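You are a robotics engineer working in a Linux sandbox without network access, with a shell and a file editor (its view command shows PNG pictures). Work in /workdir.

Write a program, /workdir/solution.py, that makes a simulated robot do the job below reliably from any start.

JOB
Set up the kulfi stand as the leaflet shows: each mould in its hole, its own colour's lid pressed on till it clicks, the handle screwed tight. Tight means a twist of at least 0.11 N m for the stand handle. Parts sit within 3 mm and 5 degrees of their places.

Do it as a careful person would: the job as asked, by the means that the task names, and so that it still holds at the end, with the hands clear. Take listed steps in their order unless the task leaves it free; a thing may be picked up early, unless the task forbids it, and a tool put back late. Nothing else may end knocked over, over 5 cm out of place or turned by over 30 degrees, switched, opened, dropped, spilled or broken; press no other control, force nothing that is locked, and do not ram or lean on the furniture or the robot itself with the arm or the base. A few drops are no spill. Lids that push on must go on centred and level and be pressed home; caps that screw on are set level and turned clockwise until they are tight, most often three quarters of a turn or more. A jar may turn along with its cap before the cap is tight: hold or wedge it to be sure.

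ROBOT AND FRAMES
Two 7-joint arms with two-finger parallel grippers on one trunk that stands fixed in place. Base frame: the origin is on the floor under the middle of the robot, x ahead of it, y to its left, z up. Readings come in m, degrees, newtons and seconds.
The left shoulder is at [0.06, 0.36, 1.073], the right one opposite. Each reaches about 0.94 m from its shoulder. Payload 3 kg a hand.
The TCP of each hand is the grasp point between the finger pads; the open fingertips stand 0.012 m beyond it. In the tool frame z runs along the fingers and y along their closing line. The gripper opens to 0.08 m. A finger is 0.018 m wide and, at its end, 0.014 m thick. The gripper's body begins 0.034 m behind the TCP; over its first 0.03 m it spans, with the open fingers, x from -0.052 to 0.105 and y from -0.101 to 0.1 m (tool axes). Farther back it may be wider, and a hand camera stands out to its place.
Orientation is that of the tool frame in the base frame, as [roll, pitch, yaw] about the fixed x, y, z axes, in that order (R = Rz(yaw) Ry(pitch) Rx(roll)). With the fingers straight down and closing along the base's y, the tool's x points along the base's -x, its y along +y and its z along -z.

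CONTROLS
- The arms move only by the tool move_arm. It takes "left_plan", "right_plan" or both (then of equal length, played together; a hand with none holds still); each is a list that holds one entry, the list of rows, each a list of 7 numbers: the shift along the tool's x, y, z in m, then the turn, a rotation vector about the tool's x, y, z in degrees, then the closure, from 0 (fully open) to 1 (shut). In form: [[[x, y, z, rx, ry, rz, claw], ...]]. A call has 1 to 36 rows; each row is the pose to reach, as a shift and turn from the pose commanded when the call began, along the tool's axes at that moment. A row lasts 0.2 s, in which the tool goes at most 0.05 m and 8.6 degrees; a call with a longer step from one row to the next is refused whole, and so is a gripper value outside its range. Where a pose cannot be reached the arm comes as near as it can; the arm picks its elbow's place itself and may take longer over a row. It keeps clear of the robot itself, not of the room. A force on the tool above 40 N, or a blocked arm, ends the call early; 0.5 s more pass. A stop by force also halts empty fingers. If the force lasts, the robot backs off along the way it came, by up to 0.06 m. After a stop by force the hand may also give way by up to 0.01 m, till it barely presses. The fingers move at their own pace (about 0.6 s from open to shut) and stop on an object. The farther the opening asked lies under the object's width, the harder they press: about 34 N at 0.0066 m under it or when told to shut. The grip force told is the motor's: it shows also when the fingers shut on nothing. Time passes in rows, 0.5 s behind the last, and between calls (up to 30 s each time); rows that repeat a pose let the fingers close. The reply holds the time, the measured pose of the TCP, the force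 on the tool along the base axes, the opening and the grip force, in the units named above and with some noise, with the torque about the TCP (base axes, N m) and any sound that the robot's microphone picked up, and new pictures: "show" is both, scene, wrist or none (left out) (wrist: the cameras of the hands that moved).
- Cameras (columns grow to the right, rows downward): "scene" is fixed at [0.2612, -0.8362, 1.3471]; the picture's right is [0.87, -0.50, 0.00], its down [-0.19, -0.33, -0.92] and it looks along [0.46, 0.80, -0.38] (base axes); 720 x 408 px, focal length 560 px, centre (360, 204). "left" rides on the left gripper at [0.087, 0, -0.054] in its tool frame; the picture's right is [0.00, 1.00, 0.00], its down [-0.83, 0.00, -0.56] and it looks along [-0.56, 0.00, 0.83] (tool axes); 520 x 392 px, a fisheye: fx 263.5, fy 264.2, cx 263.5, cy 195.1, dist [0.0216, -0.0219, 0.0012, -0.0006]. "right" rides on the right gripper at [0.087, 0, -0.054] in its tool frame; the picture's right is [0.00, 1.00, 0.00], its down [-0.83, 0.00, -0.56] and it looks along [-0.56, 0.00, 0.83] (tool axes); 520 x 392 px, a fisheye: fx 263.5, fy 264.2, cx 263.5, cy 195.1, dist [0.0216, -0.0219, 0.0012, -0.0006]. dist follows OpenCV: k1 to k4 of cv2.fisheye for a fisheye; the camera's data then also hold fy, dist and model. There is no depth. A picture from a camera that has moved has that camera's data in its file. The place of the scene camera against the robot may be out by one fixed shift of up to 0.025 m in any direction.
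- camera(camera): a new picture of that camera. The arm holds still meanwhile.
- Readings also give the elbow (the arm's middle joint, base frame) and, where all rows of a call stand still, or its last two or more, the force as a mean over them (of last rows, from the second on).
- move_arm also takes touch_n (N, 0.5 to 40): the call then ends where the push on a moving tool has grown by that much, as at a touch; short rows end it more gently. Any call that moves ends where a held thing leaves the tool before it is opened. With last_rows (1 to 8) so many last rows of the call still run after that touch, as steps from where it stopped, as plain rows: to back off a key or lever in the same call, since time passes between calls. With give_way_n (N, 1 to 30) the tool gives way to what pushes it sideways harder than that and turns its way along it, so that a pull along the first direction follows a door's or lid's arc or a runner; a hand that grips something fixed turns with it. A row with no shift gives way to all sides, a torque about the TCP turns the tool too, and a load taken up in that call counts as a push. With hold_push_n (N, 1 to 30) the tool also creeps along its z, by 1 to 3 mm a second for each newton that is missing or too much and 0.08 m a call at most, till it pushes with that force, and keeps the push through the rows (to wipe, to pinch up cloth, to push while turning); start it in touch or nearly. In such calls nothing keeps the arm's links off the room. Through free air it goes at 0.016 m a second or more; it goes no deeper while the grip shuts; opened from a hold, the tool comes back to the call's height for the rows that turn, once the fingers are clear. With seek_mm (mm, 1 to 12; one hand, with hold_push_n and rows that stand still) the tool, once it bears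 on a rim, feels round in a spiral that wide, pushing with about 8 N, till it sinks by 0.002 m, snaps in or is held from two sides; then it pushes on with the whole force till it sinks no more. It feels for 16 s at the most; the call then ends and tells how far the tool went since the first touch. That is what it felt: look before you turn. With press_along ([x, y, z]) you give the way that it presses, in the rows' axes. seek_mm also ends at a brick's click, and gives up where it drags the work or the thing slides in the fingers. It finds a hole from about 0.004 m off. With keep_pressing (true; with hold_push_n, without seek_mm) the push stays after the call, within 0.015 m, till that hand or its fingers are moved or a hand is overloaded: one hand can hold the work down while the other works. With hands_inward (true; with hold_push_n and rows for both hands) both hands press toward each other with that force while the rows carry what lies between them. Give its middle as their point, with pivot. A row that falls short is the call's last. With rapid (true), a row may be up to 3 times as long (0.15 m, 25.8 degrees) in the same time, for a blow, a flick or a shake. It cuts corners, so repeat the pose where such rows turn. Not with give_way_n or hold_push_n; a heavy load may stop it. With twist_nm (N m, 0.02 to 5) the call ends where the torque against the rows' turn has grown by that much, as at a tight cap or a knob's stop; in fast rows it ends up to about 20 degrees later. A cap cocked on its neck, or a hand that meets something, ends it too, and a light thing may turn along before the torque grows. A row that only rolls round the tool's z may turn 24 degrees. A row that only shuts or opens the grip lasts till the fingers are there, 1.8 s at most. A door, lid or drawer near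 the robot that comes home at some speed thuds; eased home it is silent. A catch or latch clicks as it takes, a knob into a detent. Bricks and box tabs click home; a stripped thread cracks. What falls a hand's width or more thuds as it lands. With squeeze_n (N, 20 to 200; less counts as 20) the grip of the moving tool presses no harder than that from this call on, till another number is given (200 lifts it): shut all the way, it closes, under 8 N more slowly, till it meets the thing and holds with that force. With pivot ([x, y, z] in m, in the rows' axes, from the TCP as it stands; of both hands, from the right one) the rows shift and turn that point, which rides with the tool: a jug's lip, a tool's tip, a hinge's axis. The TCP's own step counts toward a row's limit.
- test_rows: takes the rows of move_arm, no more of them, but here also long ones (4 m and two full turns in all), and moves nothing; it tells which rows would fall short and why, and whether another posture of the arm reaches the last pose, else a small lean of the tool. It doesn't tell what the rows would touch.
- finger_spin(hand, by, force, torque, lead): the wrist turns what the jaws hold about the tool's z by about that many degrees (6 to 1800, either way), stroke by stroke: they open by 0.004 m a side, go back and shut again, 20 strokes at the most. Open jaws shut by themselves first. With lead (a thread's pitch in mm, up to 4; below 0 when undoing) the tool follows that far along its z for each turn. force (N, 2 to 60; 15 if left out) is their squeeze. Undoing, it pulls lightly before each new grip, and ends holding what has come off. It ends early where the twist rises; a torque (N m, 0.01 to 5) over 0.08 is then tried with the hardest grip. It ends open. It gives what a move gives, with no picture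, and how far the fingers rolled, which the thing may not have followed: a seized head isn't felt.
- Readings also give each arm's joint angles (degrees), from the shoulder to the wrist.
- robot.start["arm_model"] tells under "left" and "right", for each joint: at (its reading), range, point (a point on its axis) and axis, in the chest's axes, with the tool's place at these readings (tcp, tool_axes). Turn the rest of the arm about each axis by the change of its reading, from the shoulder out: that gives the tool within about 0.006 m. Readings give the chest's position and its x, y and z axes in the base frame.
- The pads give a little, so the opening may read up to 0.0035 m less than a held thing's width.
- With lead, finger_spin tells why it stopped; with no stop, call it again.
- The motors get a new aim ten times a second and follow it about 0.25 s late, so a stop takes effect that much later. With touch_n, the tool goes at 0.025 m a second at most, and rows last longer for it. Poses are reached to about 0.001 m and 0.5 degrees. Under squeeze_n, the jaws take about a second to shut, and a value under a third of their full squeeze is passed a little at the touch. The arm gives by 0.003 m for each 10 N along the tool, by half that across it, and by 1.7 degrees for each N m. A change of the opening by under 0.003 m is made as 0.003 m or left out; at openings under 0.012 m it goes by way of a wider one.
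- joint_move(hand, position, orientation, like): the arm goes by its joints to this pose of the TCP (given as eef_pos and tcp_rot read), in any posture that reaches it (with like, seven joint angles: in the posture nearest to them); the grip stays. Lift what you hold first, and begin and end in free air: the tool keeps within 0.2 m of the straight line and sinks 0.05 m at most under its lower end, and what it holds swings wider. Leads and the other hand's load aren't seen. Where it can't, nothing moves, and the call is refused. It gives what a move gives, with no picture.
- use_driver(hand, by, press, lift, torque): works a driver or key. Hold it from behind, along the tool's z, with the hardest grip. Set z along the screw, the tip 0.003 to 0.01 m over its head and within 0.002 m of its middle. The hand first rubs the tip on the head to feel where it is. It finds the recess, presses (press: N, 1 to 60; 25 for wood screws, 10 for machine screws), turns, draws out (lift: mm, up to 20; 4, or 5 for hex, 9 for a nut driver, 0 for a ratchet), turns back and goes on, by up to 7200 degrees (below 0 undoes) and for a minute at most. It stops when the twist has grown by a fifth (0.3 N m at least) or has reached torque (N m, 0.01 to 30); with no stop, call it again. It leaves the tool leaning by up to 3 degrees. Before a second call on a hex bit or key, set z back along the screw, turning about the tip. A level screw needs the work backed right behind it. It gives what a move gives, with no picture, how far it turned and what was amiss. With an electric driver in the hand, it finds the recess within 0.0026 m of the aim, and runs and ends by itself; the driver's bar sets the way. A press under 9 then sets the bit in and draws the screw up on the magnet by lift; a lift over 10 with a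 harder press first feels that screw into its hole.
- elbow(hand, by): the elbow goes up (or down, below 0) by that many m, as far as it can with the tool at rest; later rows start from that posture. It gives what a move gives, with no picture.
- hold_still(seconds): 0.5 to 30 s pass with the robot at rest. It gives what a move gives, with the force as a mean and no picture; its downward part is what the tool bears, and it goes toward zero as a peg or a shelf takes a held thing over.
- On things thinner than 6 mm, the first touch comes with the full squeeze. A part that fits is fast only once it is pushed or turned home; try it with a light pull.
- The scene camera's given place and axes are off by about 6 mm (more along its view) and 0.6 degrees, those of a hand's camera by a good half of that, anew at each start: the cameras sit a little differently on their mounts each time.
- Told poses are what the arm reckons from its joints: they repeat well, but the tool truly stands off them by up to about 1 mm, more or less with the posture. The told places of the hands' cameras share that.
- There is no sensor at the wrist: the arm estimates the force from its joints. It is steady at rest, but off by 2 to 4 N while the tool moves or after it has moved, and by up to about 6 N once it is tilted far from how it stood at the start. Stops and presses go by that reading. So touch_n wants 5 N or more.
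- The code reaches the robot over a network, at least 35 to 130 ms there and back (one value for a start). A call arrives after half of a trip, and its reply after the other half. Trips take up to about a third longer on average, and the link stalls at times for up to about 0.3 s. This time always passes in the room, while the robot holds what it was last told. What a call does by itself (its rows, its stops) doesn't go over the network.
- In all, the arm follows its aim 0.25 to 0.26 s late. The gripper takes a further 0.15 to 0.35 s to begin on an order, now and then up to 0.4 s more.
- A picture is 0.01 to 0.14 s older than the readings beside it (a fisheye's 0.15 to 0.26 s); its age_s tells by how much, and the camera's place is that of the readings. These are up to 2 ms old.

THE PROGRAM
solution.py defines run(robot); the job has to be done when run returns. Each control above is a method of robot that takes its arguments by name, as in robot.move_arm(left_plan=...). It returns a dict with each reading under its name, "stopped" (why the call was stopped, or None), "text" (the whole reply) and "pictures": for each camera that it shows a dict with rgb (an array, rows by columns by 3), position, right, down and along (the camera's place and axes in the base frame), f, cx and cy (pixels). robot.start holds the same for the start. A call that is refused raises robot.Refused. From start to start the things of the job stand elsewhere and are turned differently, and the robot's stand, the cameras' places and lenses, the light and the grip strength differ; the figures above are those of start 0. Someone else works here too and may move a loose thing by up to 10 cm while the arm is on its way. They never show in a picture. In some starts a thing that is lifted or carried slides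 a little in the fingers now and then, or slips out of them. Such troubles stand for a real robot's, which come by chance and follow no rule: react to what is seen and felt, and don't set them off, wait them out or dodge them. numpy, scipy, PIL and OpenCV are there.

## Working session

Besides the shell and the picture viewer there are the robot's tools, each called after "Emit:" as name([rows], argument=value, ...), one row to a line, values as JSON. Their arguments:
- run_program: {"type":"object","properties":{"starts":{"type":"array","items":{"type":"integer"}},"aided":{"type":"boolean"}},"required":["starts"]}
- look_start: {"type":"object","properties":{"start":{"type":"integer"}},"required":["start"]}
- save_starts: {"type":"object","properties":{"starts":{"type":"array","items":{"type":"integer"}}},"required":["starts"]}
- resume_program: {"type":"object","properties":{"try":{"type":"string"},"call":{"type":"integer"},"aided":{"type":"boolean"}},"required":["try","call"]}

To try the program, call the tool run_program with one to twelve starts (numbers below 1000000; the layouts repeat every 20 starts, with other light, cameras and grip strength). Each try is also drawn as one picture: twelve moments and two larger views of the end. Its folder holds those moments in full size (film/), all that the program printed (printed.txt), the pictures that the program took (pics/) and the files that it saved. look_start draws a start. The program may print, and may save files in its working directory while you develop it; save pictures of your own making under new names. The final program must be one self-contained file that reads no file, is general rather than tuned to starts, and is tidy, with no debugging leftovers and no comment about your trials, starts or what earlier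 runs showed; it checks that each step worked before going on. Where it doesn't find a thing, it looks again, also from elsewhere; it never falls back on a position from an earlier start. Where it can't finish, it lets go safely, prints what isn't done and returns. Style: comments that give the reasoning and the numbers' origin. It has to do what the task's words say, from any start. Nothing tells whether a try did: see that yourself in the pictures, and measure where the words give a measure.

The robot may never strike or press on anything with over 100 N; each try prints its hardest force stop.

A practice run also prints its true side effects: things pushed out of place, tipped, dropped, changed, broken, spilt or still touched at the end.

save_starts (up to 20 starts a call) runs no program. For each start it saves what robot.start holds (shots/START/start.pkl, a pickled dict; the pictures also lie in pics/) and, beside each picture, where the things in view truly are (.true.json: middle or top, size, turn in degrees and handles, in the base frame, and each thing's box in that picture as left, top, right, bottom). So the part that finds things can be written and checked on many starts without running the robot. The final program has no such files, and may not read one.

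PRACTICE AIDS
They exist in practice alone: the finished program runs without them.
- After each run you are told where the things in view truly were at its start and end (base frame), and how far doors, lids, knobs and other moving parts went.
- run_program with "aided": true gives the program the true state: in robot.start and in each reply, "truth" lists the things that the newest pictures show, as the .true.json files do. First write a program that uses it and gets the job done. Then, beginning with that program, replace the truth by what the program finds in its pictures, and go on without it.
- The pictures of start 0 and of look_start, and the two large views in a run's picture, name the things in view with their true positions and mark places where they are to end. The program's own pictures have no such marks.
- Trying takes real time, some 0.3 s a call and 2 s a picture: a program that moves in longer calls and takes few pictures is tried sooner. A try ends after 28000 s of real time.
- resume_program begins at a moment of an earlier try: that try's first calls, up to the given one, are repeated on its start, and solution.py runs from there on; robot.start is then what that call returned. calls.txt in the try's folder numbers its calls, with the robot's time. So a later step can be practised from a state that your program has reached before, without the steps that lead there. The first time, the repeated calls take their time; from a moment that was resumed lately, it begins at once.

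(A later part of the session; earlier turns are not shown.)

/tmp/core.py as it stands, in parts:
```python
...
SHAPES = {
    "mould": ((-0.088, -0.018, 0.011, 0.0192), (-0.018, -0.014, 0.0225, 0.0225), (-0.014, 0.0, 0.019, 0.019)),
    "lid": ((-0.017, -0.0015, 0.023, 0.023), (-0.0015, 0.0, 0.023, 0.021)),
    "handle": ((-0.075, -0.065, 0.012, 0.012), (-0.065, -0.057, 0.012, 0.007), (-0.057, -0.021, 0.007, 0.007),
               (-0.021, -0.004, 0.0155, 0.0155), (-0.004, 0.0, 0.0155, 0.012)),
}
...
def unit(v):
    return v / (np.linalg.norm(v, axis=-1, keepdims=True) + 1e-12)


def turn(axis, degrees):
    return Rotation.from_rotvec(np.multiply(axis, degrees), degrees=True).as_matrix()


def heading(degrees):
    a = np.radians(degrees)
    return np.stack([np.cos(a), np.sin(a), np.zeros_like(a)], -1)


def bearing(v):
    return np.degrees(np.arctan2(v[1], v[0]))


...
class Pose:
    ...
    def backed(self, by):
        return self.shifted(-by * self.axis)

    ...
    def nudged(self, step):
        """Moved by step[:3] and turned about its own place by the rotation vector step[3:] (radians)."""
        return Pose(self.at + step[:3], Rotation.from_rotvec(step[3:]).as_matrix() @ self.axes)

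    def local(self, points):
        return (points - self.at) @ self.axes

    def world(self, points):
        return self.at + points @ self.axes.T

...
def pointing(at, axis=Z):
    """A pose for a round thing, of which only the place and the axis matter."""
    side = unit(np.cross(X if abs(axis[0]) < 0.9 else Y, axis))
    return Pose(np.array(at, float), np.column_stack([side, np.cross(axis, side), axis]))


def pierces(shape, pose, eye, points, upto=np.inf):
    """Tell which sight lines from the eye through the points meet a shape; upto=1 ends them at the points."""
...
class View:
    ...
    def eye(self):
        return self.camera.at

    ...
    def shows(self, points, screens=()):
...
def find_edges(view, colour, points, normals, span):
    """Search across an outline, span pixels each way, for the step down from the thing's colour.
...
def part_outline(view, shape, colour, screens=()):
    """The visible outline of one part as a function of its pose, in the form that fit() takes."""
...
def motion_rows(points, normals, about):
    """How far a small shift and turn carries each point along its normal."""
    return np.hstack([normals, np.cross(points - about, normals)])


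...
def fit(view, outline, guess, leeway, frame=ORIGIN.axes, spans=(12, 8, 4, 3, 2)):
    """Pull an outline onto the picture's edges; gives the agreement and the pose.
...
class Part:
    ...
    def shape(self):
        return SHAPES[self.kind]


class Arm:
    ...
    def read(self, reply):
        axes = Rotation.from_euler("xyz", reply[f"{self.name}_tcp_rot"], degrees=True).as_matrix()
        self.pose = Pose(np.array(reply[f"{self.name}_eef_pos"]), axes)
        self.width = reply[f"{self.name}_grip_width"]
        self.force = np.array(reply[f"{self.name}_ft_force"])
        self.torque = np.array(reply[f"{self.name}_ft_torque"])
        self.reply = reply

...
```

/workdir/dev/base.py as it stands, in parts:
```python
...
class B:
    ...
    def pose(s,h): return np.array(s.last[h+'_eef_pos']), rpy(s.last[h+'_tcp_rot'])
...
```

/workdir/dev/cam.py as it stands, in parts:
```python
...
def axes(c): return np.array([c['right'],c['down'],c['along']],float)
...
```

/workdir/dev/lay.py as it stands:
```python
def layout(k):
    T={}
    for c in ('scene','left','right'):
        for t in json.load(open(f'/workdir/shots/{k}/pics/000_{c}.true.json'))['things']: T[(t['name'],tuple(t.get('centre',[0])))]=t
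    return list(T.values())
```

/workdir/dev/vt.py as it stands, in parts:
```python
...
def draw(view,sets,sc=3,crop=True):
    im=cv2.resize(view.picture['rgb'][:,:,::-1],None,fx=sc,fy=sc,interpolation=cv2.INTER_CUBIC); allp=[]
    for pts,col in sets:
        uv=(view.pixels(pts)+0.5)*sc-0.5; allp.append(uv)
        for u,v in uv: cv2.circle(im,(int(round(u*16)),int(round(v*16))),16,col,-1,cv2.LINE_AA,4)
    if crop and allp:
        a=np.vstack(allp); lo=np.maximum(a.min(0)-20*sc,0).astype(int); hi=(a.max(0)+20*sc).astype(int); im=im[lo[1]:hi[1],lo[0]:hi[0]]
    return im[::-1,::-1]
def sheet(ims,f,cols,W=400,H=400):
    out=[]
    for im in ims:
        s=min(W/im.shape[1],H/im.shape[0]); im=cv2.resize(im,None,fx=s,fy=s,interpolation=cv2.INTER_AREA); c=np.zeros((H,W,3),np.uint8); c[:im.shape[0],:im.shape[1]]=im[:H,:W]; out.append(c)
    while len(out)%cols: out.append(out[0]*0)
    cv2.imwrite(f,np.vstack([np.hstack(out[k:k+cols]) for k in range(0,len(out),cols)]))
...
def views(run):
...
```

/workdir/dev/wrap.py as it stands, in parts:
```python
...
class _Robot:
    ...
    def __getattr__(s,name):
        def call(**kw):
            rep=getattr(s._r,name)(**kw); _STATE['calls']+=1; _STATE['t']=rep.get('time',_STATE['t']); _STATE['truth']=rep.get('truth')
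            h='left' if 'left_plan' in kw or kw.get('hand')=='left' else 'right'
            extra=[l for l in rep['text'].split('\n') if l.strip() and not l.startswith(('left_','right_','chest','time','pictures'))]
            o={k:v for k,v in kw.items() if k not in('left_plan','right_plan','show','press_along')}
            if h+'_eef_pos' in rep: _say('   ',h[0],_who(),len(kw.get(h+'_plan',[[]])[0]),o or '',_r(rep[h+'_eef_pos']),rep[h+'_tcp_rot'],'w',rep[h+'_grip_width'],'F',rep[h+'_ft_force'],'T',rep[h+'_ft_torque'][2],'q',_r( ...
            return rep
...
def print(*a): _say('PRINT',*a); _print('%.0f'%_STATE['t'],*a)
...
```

View /workdir/v/a.png

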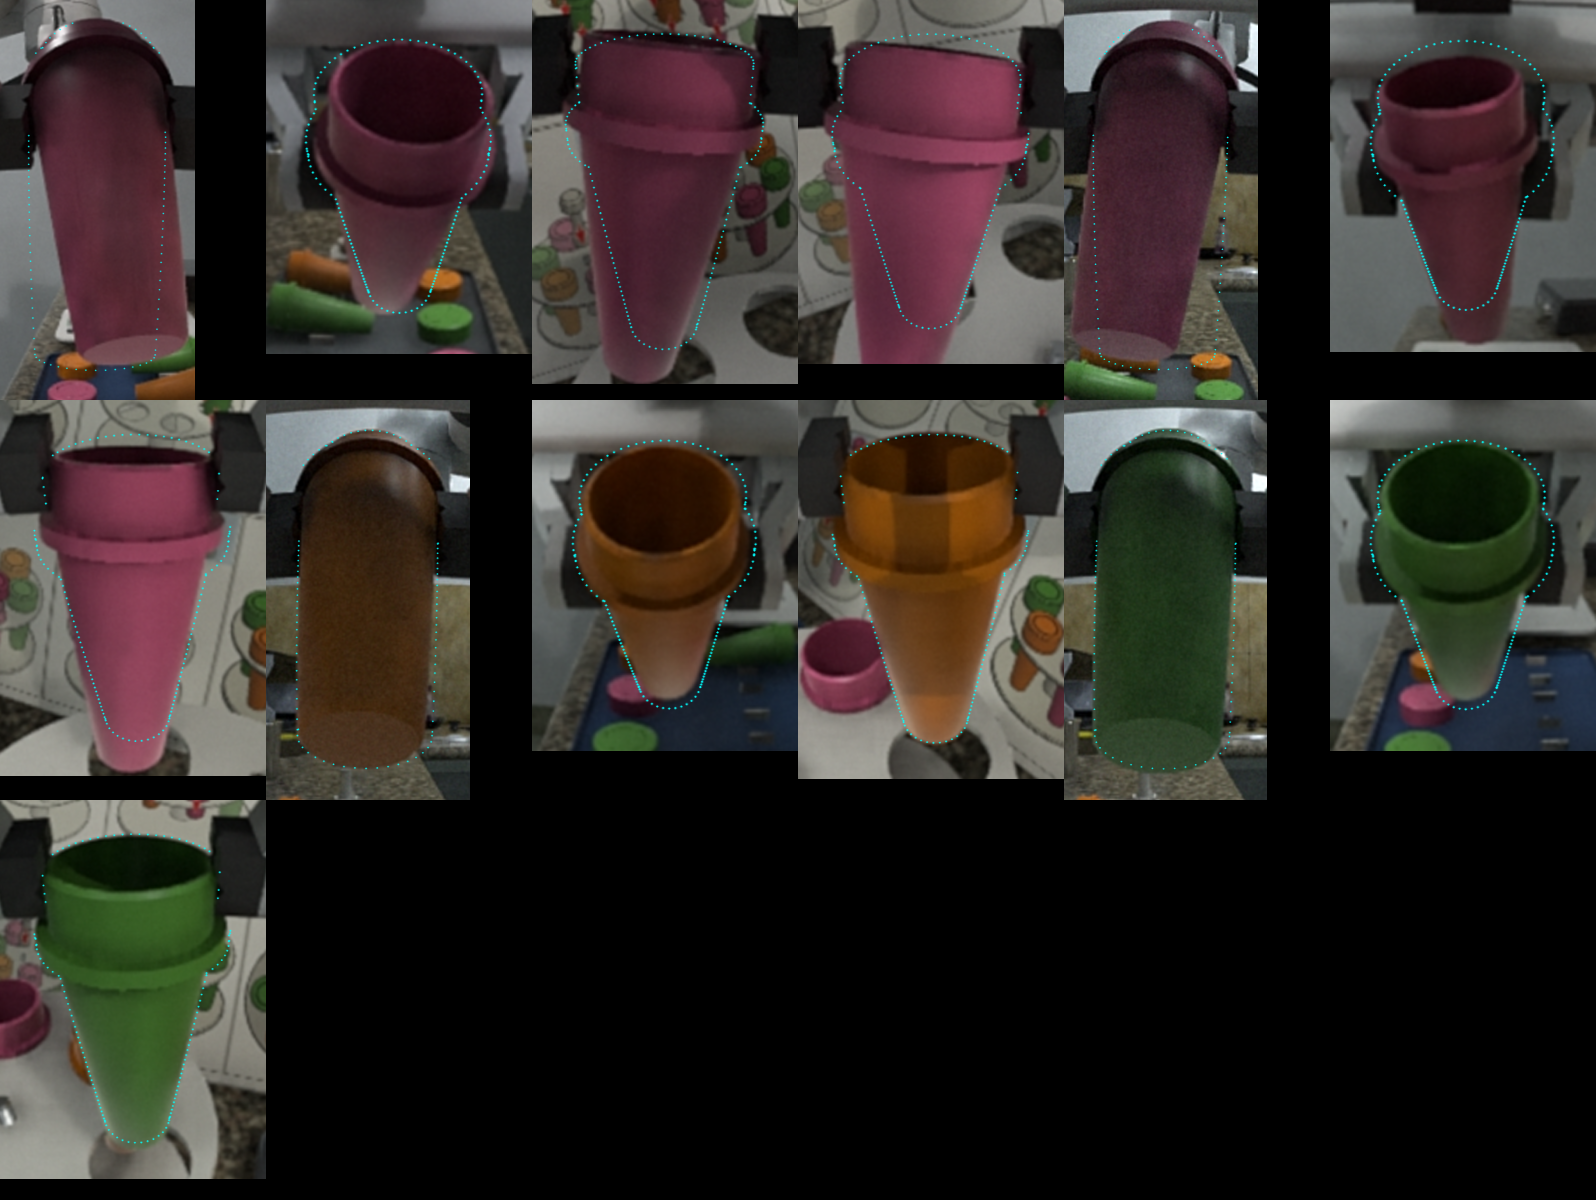

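```bash
cd /workdir && sed -i 's/o={k:v for k,v in kw.items() if k not in/extra=[l for l in extra if "joints allow" not in l]; o={k:v for k,v in kw.items() if k not in/' dev/wrap.py && F='s/ [a-z]* joints allow a turn about the tool.s z of: \[[^]]*\]//'; sed "$F" runs/010_start16/log.txt | grep -E "park|survey" | awk 'NR%2==0' | sed -E 's/ w 0.*q / /; s/miss.*//' | cut -c1-150 | head -24; sed "$F" runs/010_start16/log.txt | sed -n '/PICK right handle/,$p' | grep -v VIEW | sed -E 's/\.0([],])/\1/g' | cut -c1-230
```

```text
  15.3 #5     l prepare/park 8  [629.7, 171.0, 1112.1] [179.8, 5.2, 180.0] [12.0, 5.0, 7.0, 108.0, -3.0, 63.0, 20.0] 
  27.9 #10     r prepare/park 9  [627.6, -446.9, 1112.0] [179.7, 5.2, -179.9] [6.0, 0.0, -15.0, 114.0, 1.0, 61.0, -10.0] 
  29.0 #11 VIEW 8 left prepare/survey
  31.6 #12 VIEW 9 right prepare/survey
  82.2 #34     r set_mould/park 10  [626.3, -448.7, 1112.3] [179.7, 4.7, -179.6] [31.0, 0.0, -40.0, 113.0, 2.0, 62.0, -10.0] 
 172.3 #76     l set_mould/park 1  [623.5, 169.3, 1112.8] [-179.9, 4.8, -179.7] [-54.0, 17.0, 79.0, 108.0, -20.0, 66.0, 32.0] 
 261.6 #118     l set_mould/park 9  [622.0, 169.5, 1112.7] [179.9, 4.9, 179.8] [3.0, 4.0, 17.0, 109.0, -3.0, 63.0, 21.0] 
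 308.1 #139 VIEW 40 left survey
 310.9 #140 VIEW 41 right survey
 337.3 #154     l set_lid/park 1  [621.4, 170.9, 1113.1] [-180.0, 5.0, -180.0] [28.0, 4.0, -9.0, 109.0, -1.0, 63.0, 19.0] 
 388.0 #180     r set_lid/park 8  [623.8, -450.6, 1113.9] [179.6, 4.8, -179.5] [92.0, -51.0, -78.0, 110.0, -51.0, 82.0, 24.0] 
 436.9 #206     r set_lid/park 1  [624.1, -450.0, 1112.6] [179.8, 4.7, -179.6] [92.0, -50.0, -79.0, 110.0, -51.0, 81.0, 24.0] 
 483.3 #230     l tighten/park 1  [624.2, 169.7, 1114.1] [180.0, 5.0, 180.0] [20.0, 4.0, -1.0, 108.0, -2.0, 63.0, 20.0] 
 572.0 #274     r park 10  [621.9, -449.1, 1112.5] [-179.9, 5.0, 179.8] [87.0, -34.0, -83.0, 112.0, -36.0, 71.0, 16.0] 
 462.6 #219 PICK right handle white merit 12.0 [0, -10, 0] err [-0.3, -2.9, 0.1] tilt 0.0/0
 464.8 #220     r set_handle/pick 8  [681.3, -568.1, 1000.3] [179.9, 9.9, -179.7] w 0.0794 F [0, -0.8, 0.4] T -0.01 q [96, -59, -96, 103, -63, 69, 16] miss [-0.2, -0.2, -0.2]
 464.8 #220 PICK right handle white merit 12.0 [0, -10, 0] err [0.5, -0.8, 0.3] tilt 0.0/0
 466.0 #221     r set_handle/pick 1  [685.8, -565.8, 980.6] [179.9, 9.9, 179.8] w 0.0493 F [0.2, -0.4, 0.7] T 0.03 q [98, -60, -98, 103, -65, 67, 17] miss [0, -0, -0.4]
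 468.6 #222     r set_handle/pick 10 {'touch_n': 10} [695.6, -565.7, 931.8] [179.9, 9.9, 179.8] w 0.0493 F [-0.3, -1.3, 1.2] T 0.07 q [101, -63, -103, 102, -68, 63, 18] miss [1.1, 0.1, 0]
 470.4 #223     r set_handle/pick/take 2 {'squeeze_n': 200} [695.3, -566.1, 931.9] [-179.8, 10.3, 179.8] w 0.0301 F [-0.2, 0, 1.7] T 0.03 q [101, -62, -103, 103, -68, 63, 18]
 471.6 #224     r set_handle/pick 3  [695, -566.4, 961.5] [-179.8, 10.2, 179.8] w 0.0301 F [0.9, -1.2, -0.8] T -0.02 q [100, -61, -101, 102, -66, 65, 17] miss [-0, -0.7, -0.3]
 471.6 #224 PLACE right handle None merit 12.0 yaw 20 lean 10
 475.4 #225     r set_handle/lower_on/line_up 16  [693.4, -139.2, 1055] [-179.9, 10.4, -159.7] w 0.0301 F [1.3, -0.9, -0.4] T -0.07 q [137, -53, -95, 98, -60, 72, 31] miss [-0.5, 0.5, -0.1]
 475.4 #225 HELD handle q 0.70 change [0.1, -0.2, -2] -1.5 | fit err [2.2, -0.5, 1.3] tilt 1.6/0 | prior err [1.7, -0.5, -0.6] tilt 0.1/0 kept
 475.4 #225 STAND q 0.87 moved 1.0 err [-0.5, -1.7, 1.6] tilt 0.0/0 yaw 24.2
 476.4 #226     r set_handle/lower_on 2  [693.7, -140.2, 1032.5] [-179.8, 10.4, -159.7] w 0.0301 F [0.7, -0.7, -0.3] T 0.0 q [137, -54, -97, 99, -61, 70, 32] miss [-0.6, 0.1, -0.2]
 478.9 #227     r set_handle/lower_on 10 {'touch_n': 7} [694, -140, 1012.9] [-180, 10.2, -160.3] w 0.0301 F [0.9, -1, -0.2] T 0.11 q [138, -55, -99, 100, -62, 69, 33] stopped in row 10 (right hand): the force on the tool changed b
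 480.3 #228     r set_handle/back_out_and_look/let_go 2  [694, -140.2, 1012.6] [-180, 10.2, -160.3] w 0.05 F [0.2, -0.3, -1.2] T 0.09 q [138, -55, -99, 100, -62, 69, 33]
 481.8 #229     r set_handle/back_out_and_look 5  [694, -140.5, 1087.5] [-180, 10.2, -160.3] w 0.05 F [-0.1, -0.5, 0.6] T -0.06 q [138, -51, -94, 95, -56, 75, 30] miss [0, -0.5, -0.4]
 483.3 #230     l tighten/park 1  [624.2, 169.7, 1114.1] [180, 5, 180] w 0.0536 F [-0.9, 2, -0.9] T 0.01 q [20, 4, -1, 108, -2, 63, 20] miss [0.7, 0.4, 0.5]
 485.7 #231     r tighten 9  [693, -141, 1062.6] [179.9, -0.1, -115.8] w 0.05 F [1.1, -0.9, 0.3] T 0.04 q [145, -58, -94, 86, -58, 89, -16] miss [-0.5, -0.4, -0]
 485.7 #231 STAND q 0.82 moved 1.6 err [0.2, -1.2, 1.9] tilt 0.0/0 yaw 24.3
 486.6 #232     r tighten 1  [692.4, -140.7, 1040.5] [180, 0, -115.8] w 0.05 F [0.3, -1.2, 0.9] T 0.01 q [144, -59, -95, 88, -59, 86, -15] miss [0.2, 0.4, 0.6]
 488.5 #233     r tighten 6 {'touch_n': 10} [692.5, -141.1, 1014.8] [179.9, 0, -115.9] w 0.05 F [-0.2, -0.7, 0.4] T 0.21 q [144, -60, -97, 90, -60, 84, -14] miss [0.3, -0, -0.1]
 490.2 #234     r tighten 6  [692.5, -142.1, 1014.2] [-179.9, 0, 4.7] w 0.05 F [0.3, 0.5, -0.3] T 0.08 q [143, -71, -88, 89, -70, 92, -132]
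 492.1 #235     r tighten/take 2 {'squeeze_n': 200} [692.4, -141.8, 1014.2] [-179.9, 0.1, 4.1] w 0.0308 F [0.5, -1, -0.1] T 0.12 q [143, -70, -88, 89, -70, 92, -131]
 493.2 #236     r tighten 3 {'hold_push_n': 13} [692.3, -141.8, 1014.1] [180, 0, 4.1] w 0.0308 F [-0.4, -3, 13.2] T 0.12 q [143, -70, -88, 89, -70, 92, -131]
 496.7 #237     r tighten 12 {'hold_push_n': 13, 'twist_nm': 0.25} [692.4, -141.5, 1013.4] [179.9, 0.2, 124.2] w 0.0308 F [-2.4, -1.5, 12.4] T 0.0 q [148, -45, -113, 92, -43, 73, 99]
 497.4 #238     r tighten 1  [692.5, -141.5, 1013.5] [179.9, 0.1, 124.2] w 0.0308 F [-1.4, -0.8, 6.9] T 0.01 q [148, -45, -113, 92, -43, 73, 99] miss [0.1, 0, 0.1]
 499.6 #239     r tighten/let_go 2  [692.4, -141.6, 1013.5] [179.8, 0.1, 124.2] w 0.05 F [0.2, -0.5, 1] T 0.03 q [148, -45, -113, 92, -43, 73, 99]
 502.4 #240     r tighten 11  [692.7, -141.2, 1010.6] [-179.9, -0.2, 4.4] w 0.05 F [0.3, -2, -1.4] T 0.04 q [143, -69, -90, 90, -69, 90, -132]
 503.7 #241     r tighten/take 2 {'squeeze_n': 200} [692.6, -141.5, 1011] [180, -0.2, 4.2] w 0.0311 F [0.7, -0.4, -0.1] T 0.01 q [143, -69, -90, 90, -69, 90, -132]
 504.9 #242     r tighten 3 {'hold_push_n': 13} [692.5, -141.4, 1010.9] [180, -0.3, 4.2] w 0.0311 F [-0.3, -2, 13.2] T 0.01 q [143, -68, -90, 90, -69, 90, -132]
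 508.3 #243     r tighten 12 {'hold_push_n': 13, 'twist_nm': 0.25} [692.6, -141.2, 1010.1] [-179.9, 0.3, 124.3] w 0.0311 F [-1.4, -3.2, 12.7] T 0.06 q [150, -43, -116, 92, -41, 72, 98]
 509.0 #244     r tighten 1  [692.6, -141.2, 1010.2] [180, 0.2, 124.4] w 0.0311 F [-0.4, -2, 5.2] T 0.06 q [150, -43, -115, 92, -41, 72, 98] miss [0, 0, 0.1]
 510.9 #245     r tighten/let_go 2  [692.5, -141.1, 1010.2] [180, 0.2, 124.4] w 0.05 F [0.7, -0.5, -0.5] T 0.08 q [150, -43, -115, 92, -41, 72, 98]
 513.8 #246     r tighten 11  [692.3, -141.6, 1007.7] [-179.8, 0, 3.9] w 0.05 F [0.4, -0.6, 0.9] T -0.03 q [143, -67, -92, 90, -67, 88, -132]
 515.1 #247     r tighten/take 2 {'squeeze_n': 200} [692.2, -141.6, 1007.6] [-179.9, 0, 3.9] w 0.0311 F [0.1, -0.9, 0.7] T -0.05 q [143, -67, -92, 90, -67, 88, -132]
 516.3 #248     r tighten 3 {'hold_push_n': 13} [692.2, -141.6, 1007.6] [-179.9, -0.1, 3.9] w 0.0311 F [-1.3, -3, 14.1] T -0.04 q [143, -67, -92, 90, -67, 88, -132]
 521.7 #249     r tighten 12 {'hold_push_n': 13, 'twist_nm': 0.25} [692.7, -141.5, 1006.7] [-180, 0.2, 123.6] w 0.0311 F [0.7, -3.7, 11] T 0.05 q [151, -41, -118, 92, -39, 70, 98]
 522.5 #250     r tighten 1  [692.7, -141.5, 1006.7] [-180, 0.1, 123.6] w 0.0311 F [1.9, -2.7, 5] T 0.04 q [151, -41, -118, 92, -39, 70, 97] miss [0, 0, 0]
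 524.2 #251     r tighten/let_go 2  [692.7, -141.5, 1006.7] [-180, 0.1, 123.6] w 0.05 F [1.2, -1.1, -0.6] T 0.05 q [151, -41, -118, 93, -39, 70, 98]
 527.0 #252     r tighten 11  [692.1, -141.5, 1004.6] [-179.9, -0.2, 4.8] w 0.05 F [0.6, -0.3, 0.1] T 0.08 q [143, -66, -93, 90, -66, 87, -133]
 528.8 #253     r tighten/take 2 {'squeeze_n': 200} [692.2, -141.6, 1003.6] [180, -0.1, 4.5] w 0.0311 F [1, -1.6, -0.2] T 0.09 q [143, -66, -93, 90, -66, 87, -132]
 530.0 #254     r tighten 3 {'hold_push_n': 13} [692.3, -141.6, 1003.6] [180, -0.2, 4.5] w 0.0311 F [-0.2, -3.4, 13.3] T 0.1 q [143, -66, -93, 90, -66, 87, -132]
 536.9 #255     r tighten 30 {'hold_push_n': 13, 'twist_nm': 0.25} [692.9, -141.1, 1003] [-180, 0.6, -175.7] w 0.0311 F [2.3, -1.2, 12.1] T -0.01 q [148, -47, -111, 92, -46, 73, 40]
 537.7 #256     r tighten 1  [692.8, -141.1, 1003] [-180, 0.5, -175.7] w 0.0311 F [2.9, -0.6, 6.3] T -0.01 q [147, -47, -111, 92, -46, 73, 40] miss [-0.1, 0, 0]
 539.5 #257     r tighten/let_go 2  [692.8, -141.1, 1003] [-180, 0.5, -175.7] w 0.05 F [-0.3, -0.4, -0.8] T -0.01 q [147, -47, -111, 92, -46, 73, 40]
 541.8 #258     r tighten 9  [691.8, -141.2, 999.6] [-179.7, -0.1, 4.6] w 0.05 F [0.9, -0.1, -1.1] T 0.12 q [143, -66, -94, 91, -66, 86, -133]
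 543.7 #259     r tighten/take 2 {'squeeze_n': 200} [691.9, -141.2, 999.5] [-179.8, -0.1, 4.1] w 0.0311 F [0.5, 0.4, -0.9] T 0.2 q [143, -66, -94, 91, -65, 86, -132]
 544.8 #260     r tighten 3 {'hold_push_n': 13} [692, -141.1, 999.4] [-179.8, -0.2, 4.1] w 0.0311 F [-0.9, -1.6, 13] T 0.19 q [143, -66, -94, 91, -66, 86, -132]
 551.4 #261     r tighten 30 {'hold_push_n': 13, 'twist_nm': 0.25} [693, -140.8, 998.8] [-179.8, 0.7, -175.5] w 0.0311 F [2.2, -1, 12.9] T 0.4 q [148, -46, -112, 93, -45, 72, 40]
 552.1 #262     r tighten 1  [692.8, -140.8, 998.8] [-179.8, 0.6, -175.6] w 0.0311 F [3.4, 0, 4.9] T 0.3 q [148, -46, -112, 93, -45, 72, 40] miss [-0.2, 0, 0]
 553.9 #263     r tighten/let_go 2  [692.8, -140.8, 998.8] [-179.8, 0.6, -175.6] w 0.05 F [0.3, 0, -0.8] T 0.13 q [148, -46, -112, 93, -45, 72, 40]
 556.4 #264     r tighten 9  [691.5, -141.3, 995.7] [-179.8, -0.1, 3.9] w 0.05 F [1.9, -1.1, -0.8] T 0.12 q [143, -65, -95, 91, -65, 85, -132]
 558.3 #265     r tighten/take 2 {'squeeze_n': 200} [691.4, -141.1, 995.7] [-179.8, -0.1, 3.8] w 0.0311 F [1.6, -0.9, -0.6] T 0.13 q [143, -65, -95, 91, -65, 85, -132]
 559.4 #266     r tighten 3 {'hold_push_n': 13} [691.5, -141, 995.7] [-179.9, -0.3, 3.8] w 0.0311 F [-0.3, -3.3, 13.2] T 0.14 q [143, -65, -95, 91, -65, 85, -132]
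 560.2 #267     r tighten 30 {'hold_push_n': 13, 'twist_nm': 0.25} [692, -140.8, 995.7] [-179.8, -0.4, 3.6] w 0.0311 F [1.8, 0.4, 1.2] T 0.15 q [143, -65, -95, 91, -65, 85, -132] stopped in row 2 (right hand): the torque grew by t
 562.0 #268     r tighten 6 {'hold_push_n': 13} [691.9, -140, 995.6] [-179.8, -0.9, -1.7] w 0.0311 F [-1.6, -0.4, 13.6] T 0.44 q [143, -64, -95, 92, -65, 84, -126]
 562.8 #269     r tighten 1  [692, -140.2, 995.6] [-179.7, -0.8, -2] w 0.0311 F [-0.2, 0.8, 5.9] T 0.31 q [143, -64, -95, 92, -65, 84, -126] miss [0.1, -0.2, 0]
 564.7 #270     r tighten/let_go 2  [692, -140.2, 995.6] [-179.8, -0.8, -2] w 0.05 F [-0.5, -0.9, 0.3] T 0.07 q [143, -64, -95, 92, -65, 84, -126]
 566.1 #271     r tighten 4  [692.4, -140.8, 1053.4] [-179.8, -0.1, -2.5] w 0.05 F [-0.5, -0.3, -0.5] T 0.05 q [144, -61, -92, 87, -61, 89, -128] miss [0.5, -0.7, -2.2]
 567.8 #272     r tighten 6  [692.8, -140.3, 1053] [-179.7, 0.3, -116.6] w 0.05 F [0.6, 0.4, -0.5] T -0.02 q [146, -48, -104, 88, -47, 80, -18]
 567.8 #272 STAND q 0.79 moved 7.0 err [0.1, -0.3, 1.9] tilt 0.0/0 yaw 18.8
 568.7 #273     l park 1  [623.2, 170.2, 1114.1] [180, 5, 180] w 0.0536 F [0.2, 2.2, 0.2] T 0.1 q [20, 4, -1, 109, -2, 63, 20] miss [0.1, 0.5, 0.2]
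 572.0 #274     r park 10  [621.9, -449.1, 1112.5] [-179.9, 5, 179.8] w 0.05 F [-0.3, -0.4, -0.4] T -0.03 q [87, -34, -83, 112, -36, 71, 16] miss [-1.2, 1.2, -1.4]
 572.0 #274 PRINT {0: 'lid', 5: 'lid', 4: 'lid', 3: 'lid', 2: 'lid', 1: 'lid', None: 'handle'} {0, 1, 2, 3, 4, 5} True
```

```bash
cd /workdir && cat > dev/shape.py <<'EOF'
exec(open('/workdir/dev/vt.py').read())
# bundle fit of a shape's parameters
def lab_sil(shape,pose,eye):
    e=pose.local(eye); P=[];T=[];Lb=[]
    for k,(s0,s1,r0,r1) in enumerate(shape):
        for t,(s,r) in enumerate(((s0,r0),(s1,r1))):
            a=np.linspace(0,360,int(r*3000),endpoint=False); out=heading(a); P.append(r*out+s*Z); T.append(np.cross(Z,out)); Lb+=[(k,t,x) for x in a]
        slope=(r1-r0)/(s1-s0); graze=(r0+slope*(e[2]-s0))/(np.hypot(e[0],e[1])+1e-9)
        if abs(graze)<1:
            s=np.arange(s0+.001,s1,.002)[:,None]
            for side in(-1,1):
                a=bearing(e)+side*np.degrees(np.arccos(graze)); out=heading(a); P.append((r0+slope*(s-s0))*out+s*Z); T.append(np.tile(Z+slope*out,(len(s),1))); Lb+=[(k,(x-s0)/(s1-s0),a) for x in s[:,0]]
    P=pose.world(np.vstack(P)); N=unit(np.cross(np.vstack(T)@pose.axes.T,P-eye))
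    a,b=(pierces(shape,pose,eye,P+k*N) for k in(.0002,-.0002)); N[a]*=-1
    return P[a!=b],N[a!=b],np.array(Lb)[a!=b]
def lab_pts(shape,pose,Lb):
    S=np.array(shape)[Lb[:,0].astype(int)]; t=Lb[:,1]
    return pose.world((S[:,2]+t*(S[:,3]-S[:,2]))[:,None]*heading(Lb[:,2])+(S[:,0]+t*(S[:,1]-S[:,0]))[:,None]*Z)
def true_of(v,name,at):
    T=[t for t in v.truth if t['name']==name]; return min(T,key=lambda t:np.linalg.norm(np.array(t['centre'])-at))
def bundle(make,p,inst,half,spans=(8,6,4,3,2,2,2),psig=0.002):
    """inst: dicts views,[screens],colour,pose,centre prior (c,sig3), axis prior (axis,sigdeg)"""
    p=np.array(p,float); p0=p.copy(); n=len(p)
    for span in spans:
        A=[];b=[];Nn=n+6*len(inst)
        for i,I in enumerate(inst):
            sl=slice(n+6*i,n+6*i+6); I['q']=[]
            for v in I['views']:
                P,N,Lb=lab_sil(make(p),I['pose'],v.eye); sh=v.shows(P,I.get('screens',())); P,N,Lb=P[sh],N[sh],Lb[sh]
                if len(P)<10: continue
                off,w,px=find_edges(v,I['colour'],P,N,span); sc=px*max(.7,span/4); I['q'].append(np.mean((w>.2)&(abs(off)<np.maximum(.0005,px))))
                w=np.sqrt(w)/(1+(off/(2*sc))**2)/(2*sc); R=np.zeros((len(P),Nn)); R[:,sl]=motion_rows(P,N,I['pose'].at)
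                for j in range(n):
                    d=p.copy(); d[j]+=1e-5; R[:,j]=((lab_pts(make(d),I['pose'],Lb)-P)*N).sum(1)/1e-5
                A.append(R*w[:,None]); b.append(off*w)
            c=I['pose'].backed(half).at; R=np.zeros((3,Nn)); R[:,sl]=motion_rows(np.tile(c,(3,1)),np.eye(3),I['pose'].at); s=np.array(I['csig'])
            A.append(R/s[:,None]); b.append((I['c']-c)/s)
            R=np.zeros((3,Nn)); R[:,sl][:,3:]=np.eye(3); s=np.radians(I['asig'])*np.ones(3); A.append(R/s[:,None]); b.append(np.cross(I['pose'].axis,I['axis'])/s)
        R=np.zeros((n,Nn)); R[:,:n]=np.eye(n)/psig; A.append(R); b.append((p0-p)/psig)
        A=np.vstack(A); H=A.T@A; x=np.linalg.solve(H,A.T@np.concatenate(b)); p=p+x[:n]
        for i,I in enumerate(inst): I['pose']=I['pose'].nudged(x[n+6*i:n+6*i+6])
    print('p',p*1e3,'\nsd',np.sqrt(np.diag(np.linalg.inv(H))[:n])*1e3)
    for I in inst: print(I['tag'],I['colour'],np.array(I['q']),'err',(I['pose'].backed(half).at-I['c'])*1e3,'axis',np.cross(I['axis'],I['pose'].axis)*57.3)
    return p
EOF
cat > /tmp/t3.py <<'EOF'
exec(open('/workdir/dev/shape.py').read())
make=lambda p:((p[0],p[2],p[1],p[3]),(p[2],p[5],p[4],p[4]),(p[5],0.,p[6],p[7]))
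inst=[]
for run in ('010_start16',):
  V=views(run)
  for k,v in enumerate(V):
    if v.who.endswith('set_mould/pick'):
        kind,col,loc,tool=list(V[k+1].held.values())[0]; t=true_of(v,col+' kulfi mould',v.tool.at); ax=turn(Y,t['tilt']-90)@X; c=np.array(t['centre'])
        inst.append(dict(tag='lying',views=[v],colour=col,pose=pointing(c+.044*ax,ax),c=c,csig=(.002,.002,.0005),axis=ax,asig=(1,.5,4)))
        g,tk,lu=V[k+1],V[k+2],V[k+3]; p=tool@loc; t=true_of(g,col+' kulfi mould',p.at); c=np.array(t['centre'])
        best=None
        for yaw in(-7,0,7):
            ax=turn(tool.axis,yaw)@p.axis; q,pp=fit(g,part_outline(g,SHAPES['mould'],col),pointing(c+.044*ax,ax),(.001,.001,.001,1,1,1))
            if best is None or q>best[0]: best=q,pp
        inst.append(dict(tag='hand',views=[g,tk],colour=col,pose=best[1],c=c,csig=(.0015,)*3,axis=best[1].axis,asig=4))
        kind,col,loc,tool=list(lu.held.values())[0]; p=tool@loc; t=true_of(lu,col+' kulfi mould',p.at); c=np.array(t['centre'])
        if t['tilt']<1.5: inst.append(dict(tag='line',views=[lu],colour=col,pose=pointing(c+.044*Z),c=c,csig=(.001,)*3,axis=Z,asig=.7))
p=bundle(make,[-.088,.011,-.018,.0192,.0225,-.014,.019,.019],inst,.044)
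sheet([draw(v,[(part_outline(v,make(p),I['colour'])(I['pose'])[0][1],(255,255,0))],sc=4) for I in inst[3:] for v in I['views']][:12],'v/a.png',6,280,450)
EOF
python3 /tmp/t3.py
```

```text
p [-86.9   10.39 -18.36  18.97  22.03 -12.66  18.92  18.83] 
sd [0.15 0.05 0.23 0.07 0.06 0.31 0.47 0.08]
lying pink [0.83] err [-1.24 -1.65  0.55] axis [ 0.15 -0.18 -0.93]
hand pink [0.77 0.57] err [-0.3  -1.48 -0.11] axis [-1.21  0.22  0.  ]
lying orange [0.95] err [-1.43 -1.73  0.45] axis [ 0.16  0.12 -1.01]
hand orange [0.86 0.84] err [-0.18 -1.02  0.19] axis [-1.17 -0.63 -0.47]
line orange [0.98] err [ 0.14 -0.67  0.21] axis [-0.99  0.97  0.  ]
lying green [0.75] err [-0.11 -1.84  0.4 ] axis [ 0.15 -0.03 -0.87]
hand green [0.73 0.67] err [-0.24 -0.8   0.27] axis [-1.03 -0.65 -0.49]
lying pink [0.84] err [-1.5  -1.03  1.4 ] axis [ 0.02 -0.4  -0.11]
hand pink [0.76 0.75] err [-0.34 -1.88  0.44] axis [-0.22 -0.47  0.33]
line pink [0.83] err [ 0.59 -2.23 -1.44] axis [ 0.36  0.5  -0.  ]
lying orange [0.95] err [-1.7  -0.96  1.88] axis [ 0.08 -0.56 -0.43]
hand orange [0.79 0.85] err [-0.27 -1.32  0.2 ] axis [ 1.02 -2.26  1.52]
lying green [0.87] err [-1.77 -1.41  1.45] axis [ 0.06 -0.42 -0.31]
hand green [0.87 0.64] err [-0.2  -2.01 -0.11] axis [-0.85 -0.22  0.16]
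```

View /workdir/v/a.png

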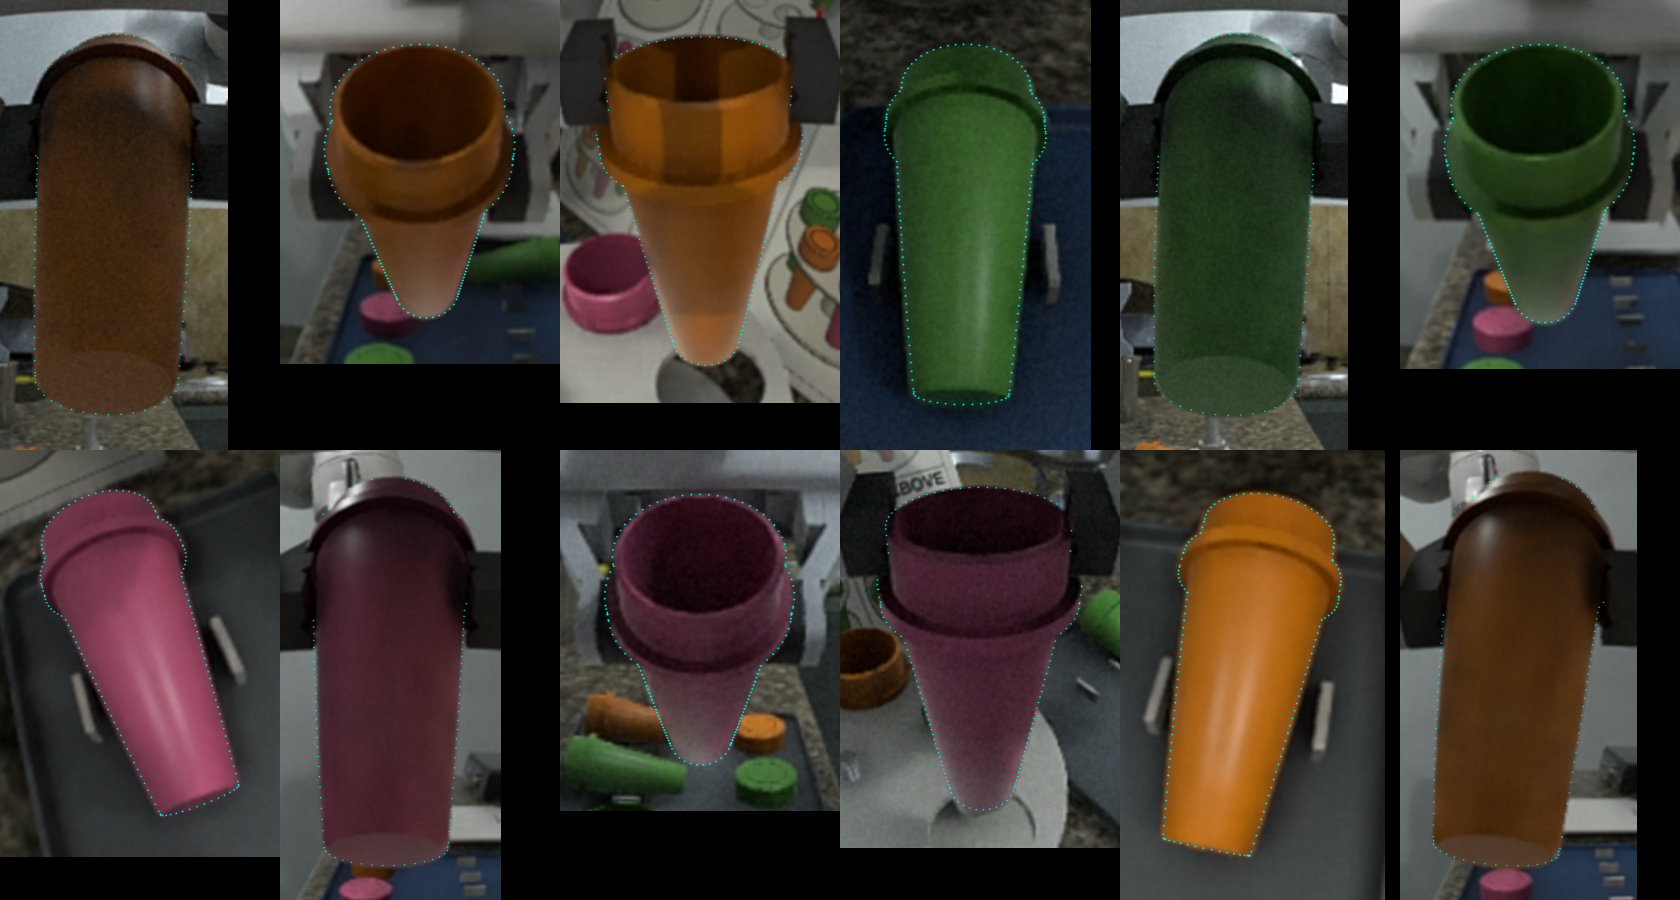

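```bash
cd /workdir && cat > /tmp/t4.py <<'EOF'
exec(open('/workdir/dev/shape.py').read())
make=lambda p:((p[0],p[1],p[2],p[3]),(p[1],0.,p[3],p[4]))
inst=[]
off=np.array([-.0007,-.0013,0])
for run in ('010_start16',):
  V=views(run)
  for k,v in enumerate(V):
    if v.who.endswith('set_lid/pick'):
        lu=V[k+1]; kind,col,loc,tool=list(lu.held.values())[0]; t=true_of(v,col+' mould lid',v.tool.at); c=np.array(t['centre'])+off
        inst.append(dict(tag='lying '+v.d['hand'],views=[v],colour=col,pose=pointing(c+.0085*Z),c=c,csig=(.002,.002,.0003),axis=Z,asig=.1))
        p=tool@loc; t=true_of(lu,col+' mould lid',p.at); c=np.array(t['centre'])+off
        inst.append(dict(tag='line',views=[lu],colour=col,pose=pointing(c+.0085*Z),c=c,csig=(.0006,)*3,axis=Z,asig=.3))
p=bundle(make,[-.017,-.0015,.023,.023,.021],inst,.0085)
sheet([draw(v,[(part_outline(v,make(p),I['colour'])(I['pose'])[0][1],(255,255,0))],sc=6) for I in inst for v in I['views']][:12],'v/a.png',4,400,330)
EOF
python3 /tmp/t4.py
```

```text
p [-17.21  -1.44  23.04  23.21  21.83] 
sd [0.18 0.18 0.08 0.06 0.18]
lying right pink [1.] err [0.04 0.59 0.62] axis [ 0.   -0.02  0.  ]
line pink [0.78] err [0.3  0.71 1.18] axis [-0.09 -0.16  0.  ]
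lying right orange [0.99] err [ 0.02 -0.07  0.38] axis [ 0.   -0.02  0.  ]
line orange [0.93] err [ 0.36 -0.3   1.39] axis [ 0.05 -0.12  0.  ]
lying right green [0.98] err [ 0.22 -0.19  0.36] axis [ 0.   -0.02  0.  ]
line green [0.86] err [0.48 0.45 1.08] axis [-0.04  0.07  0.  ]
lying left pink [0.87] err [ 1.3   0.4  -0.44] axis [ 0.    0.02 -0.  ]
line pink [0.84] err [-0.04 -0.03 -0.14] axis [-0.11 -0.01  0.  ]
lying left orange [0.9] err [ 0.18  0.32 -0.42] axis [ 0.    0.02 -0.  ]
line orange [0.95] err [ 0.05  0.4  -0.71] axis [ 0.08 -0.02  0.  ]
lying left green [0.61] err [-0.24 -0.54 -0.42] axis [-0.    0.01  0.  ]
line green [0.71] err [ 0.3   0.15 -0.18] axis [ 0.05  0.01 -0.  ]
```

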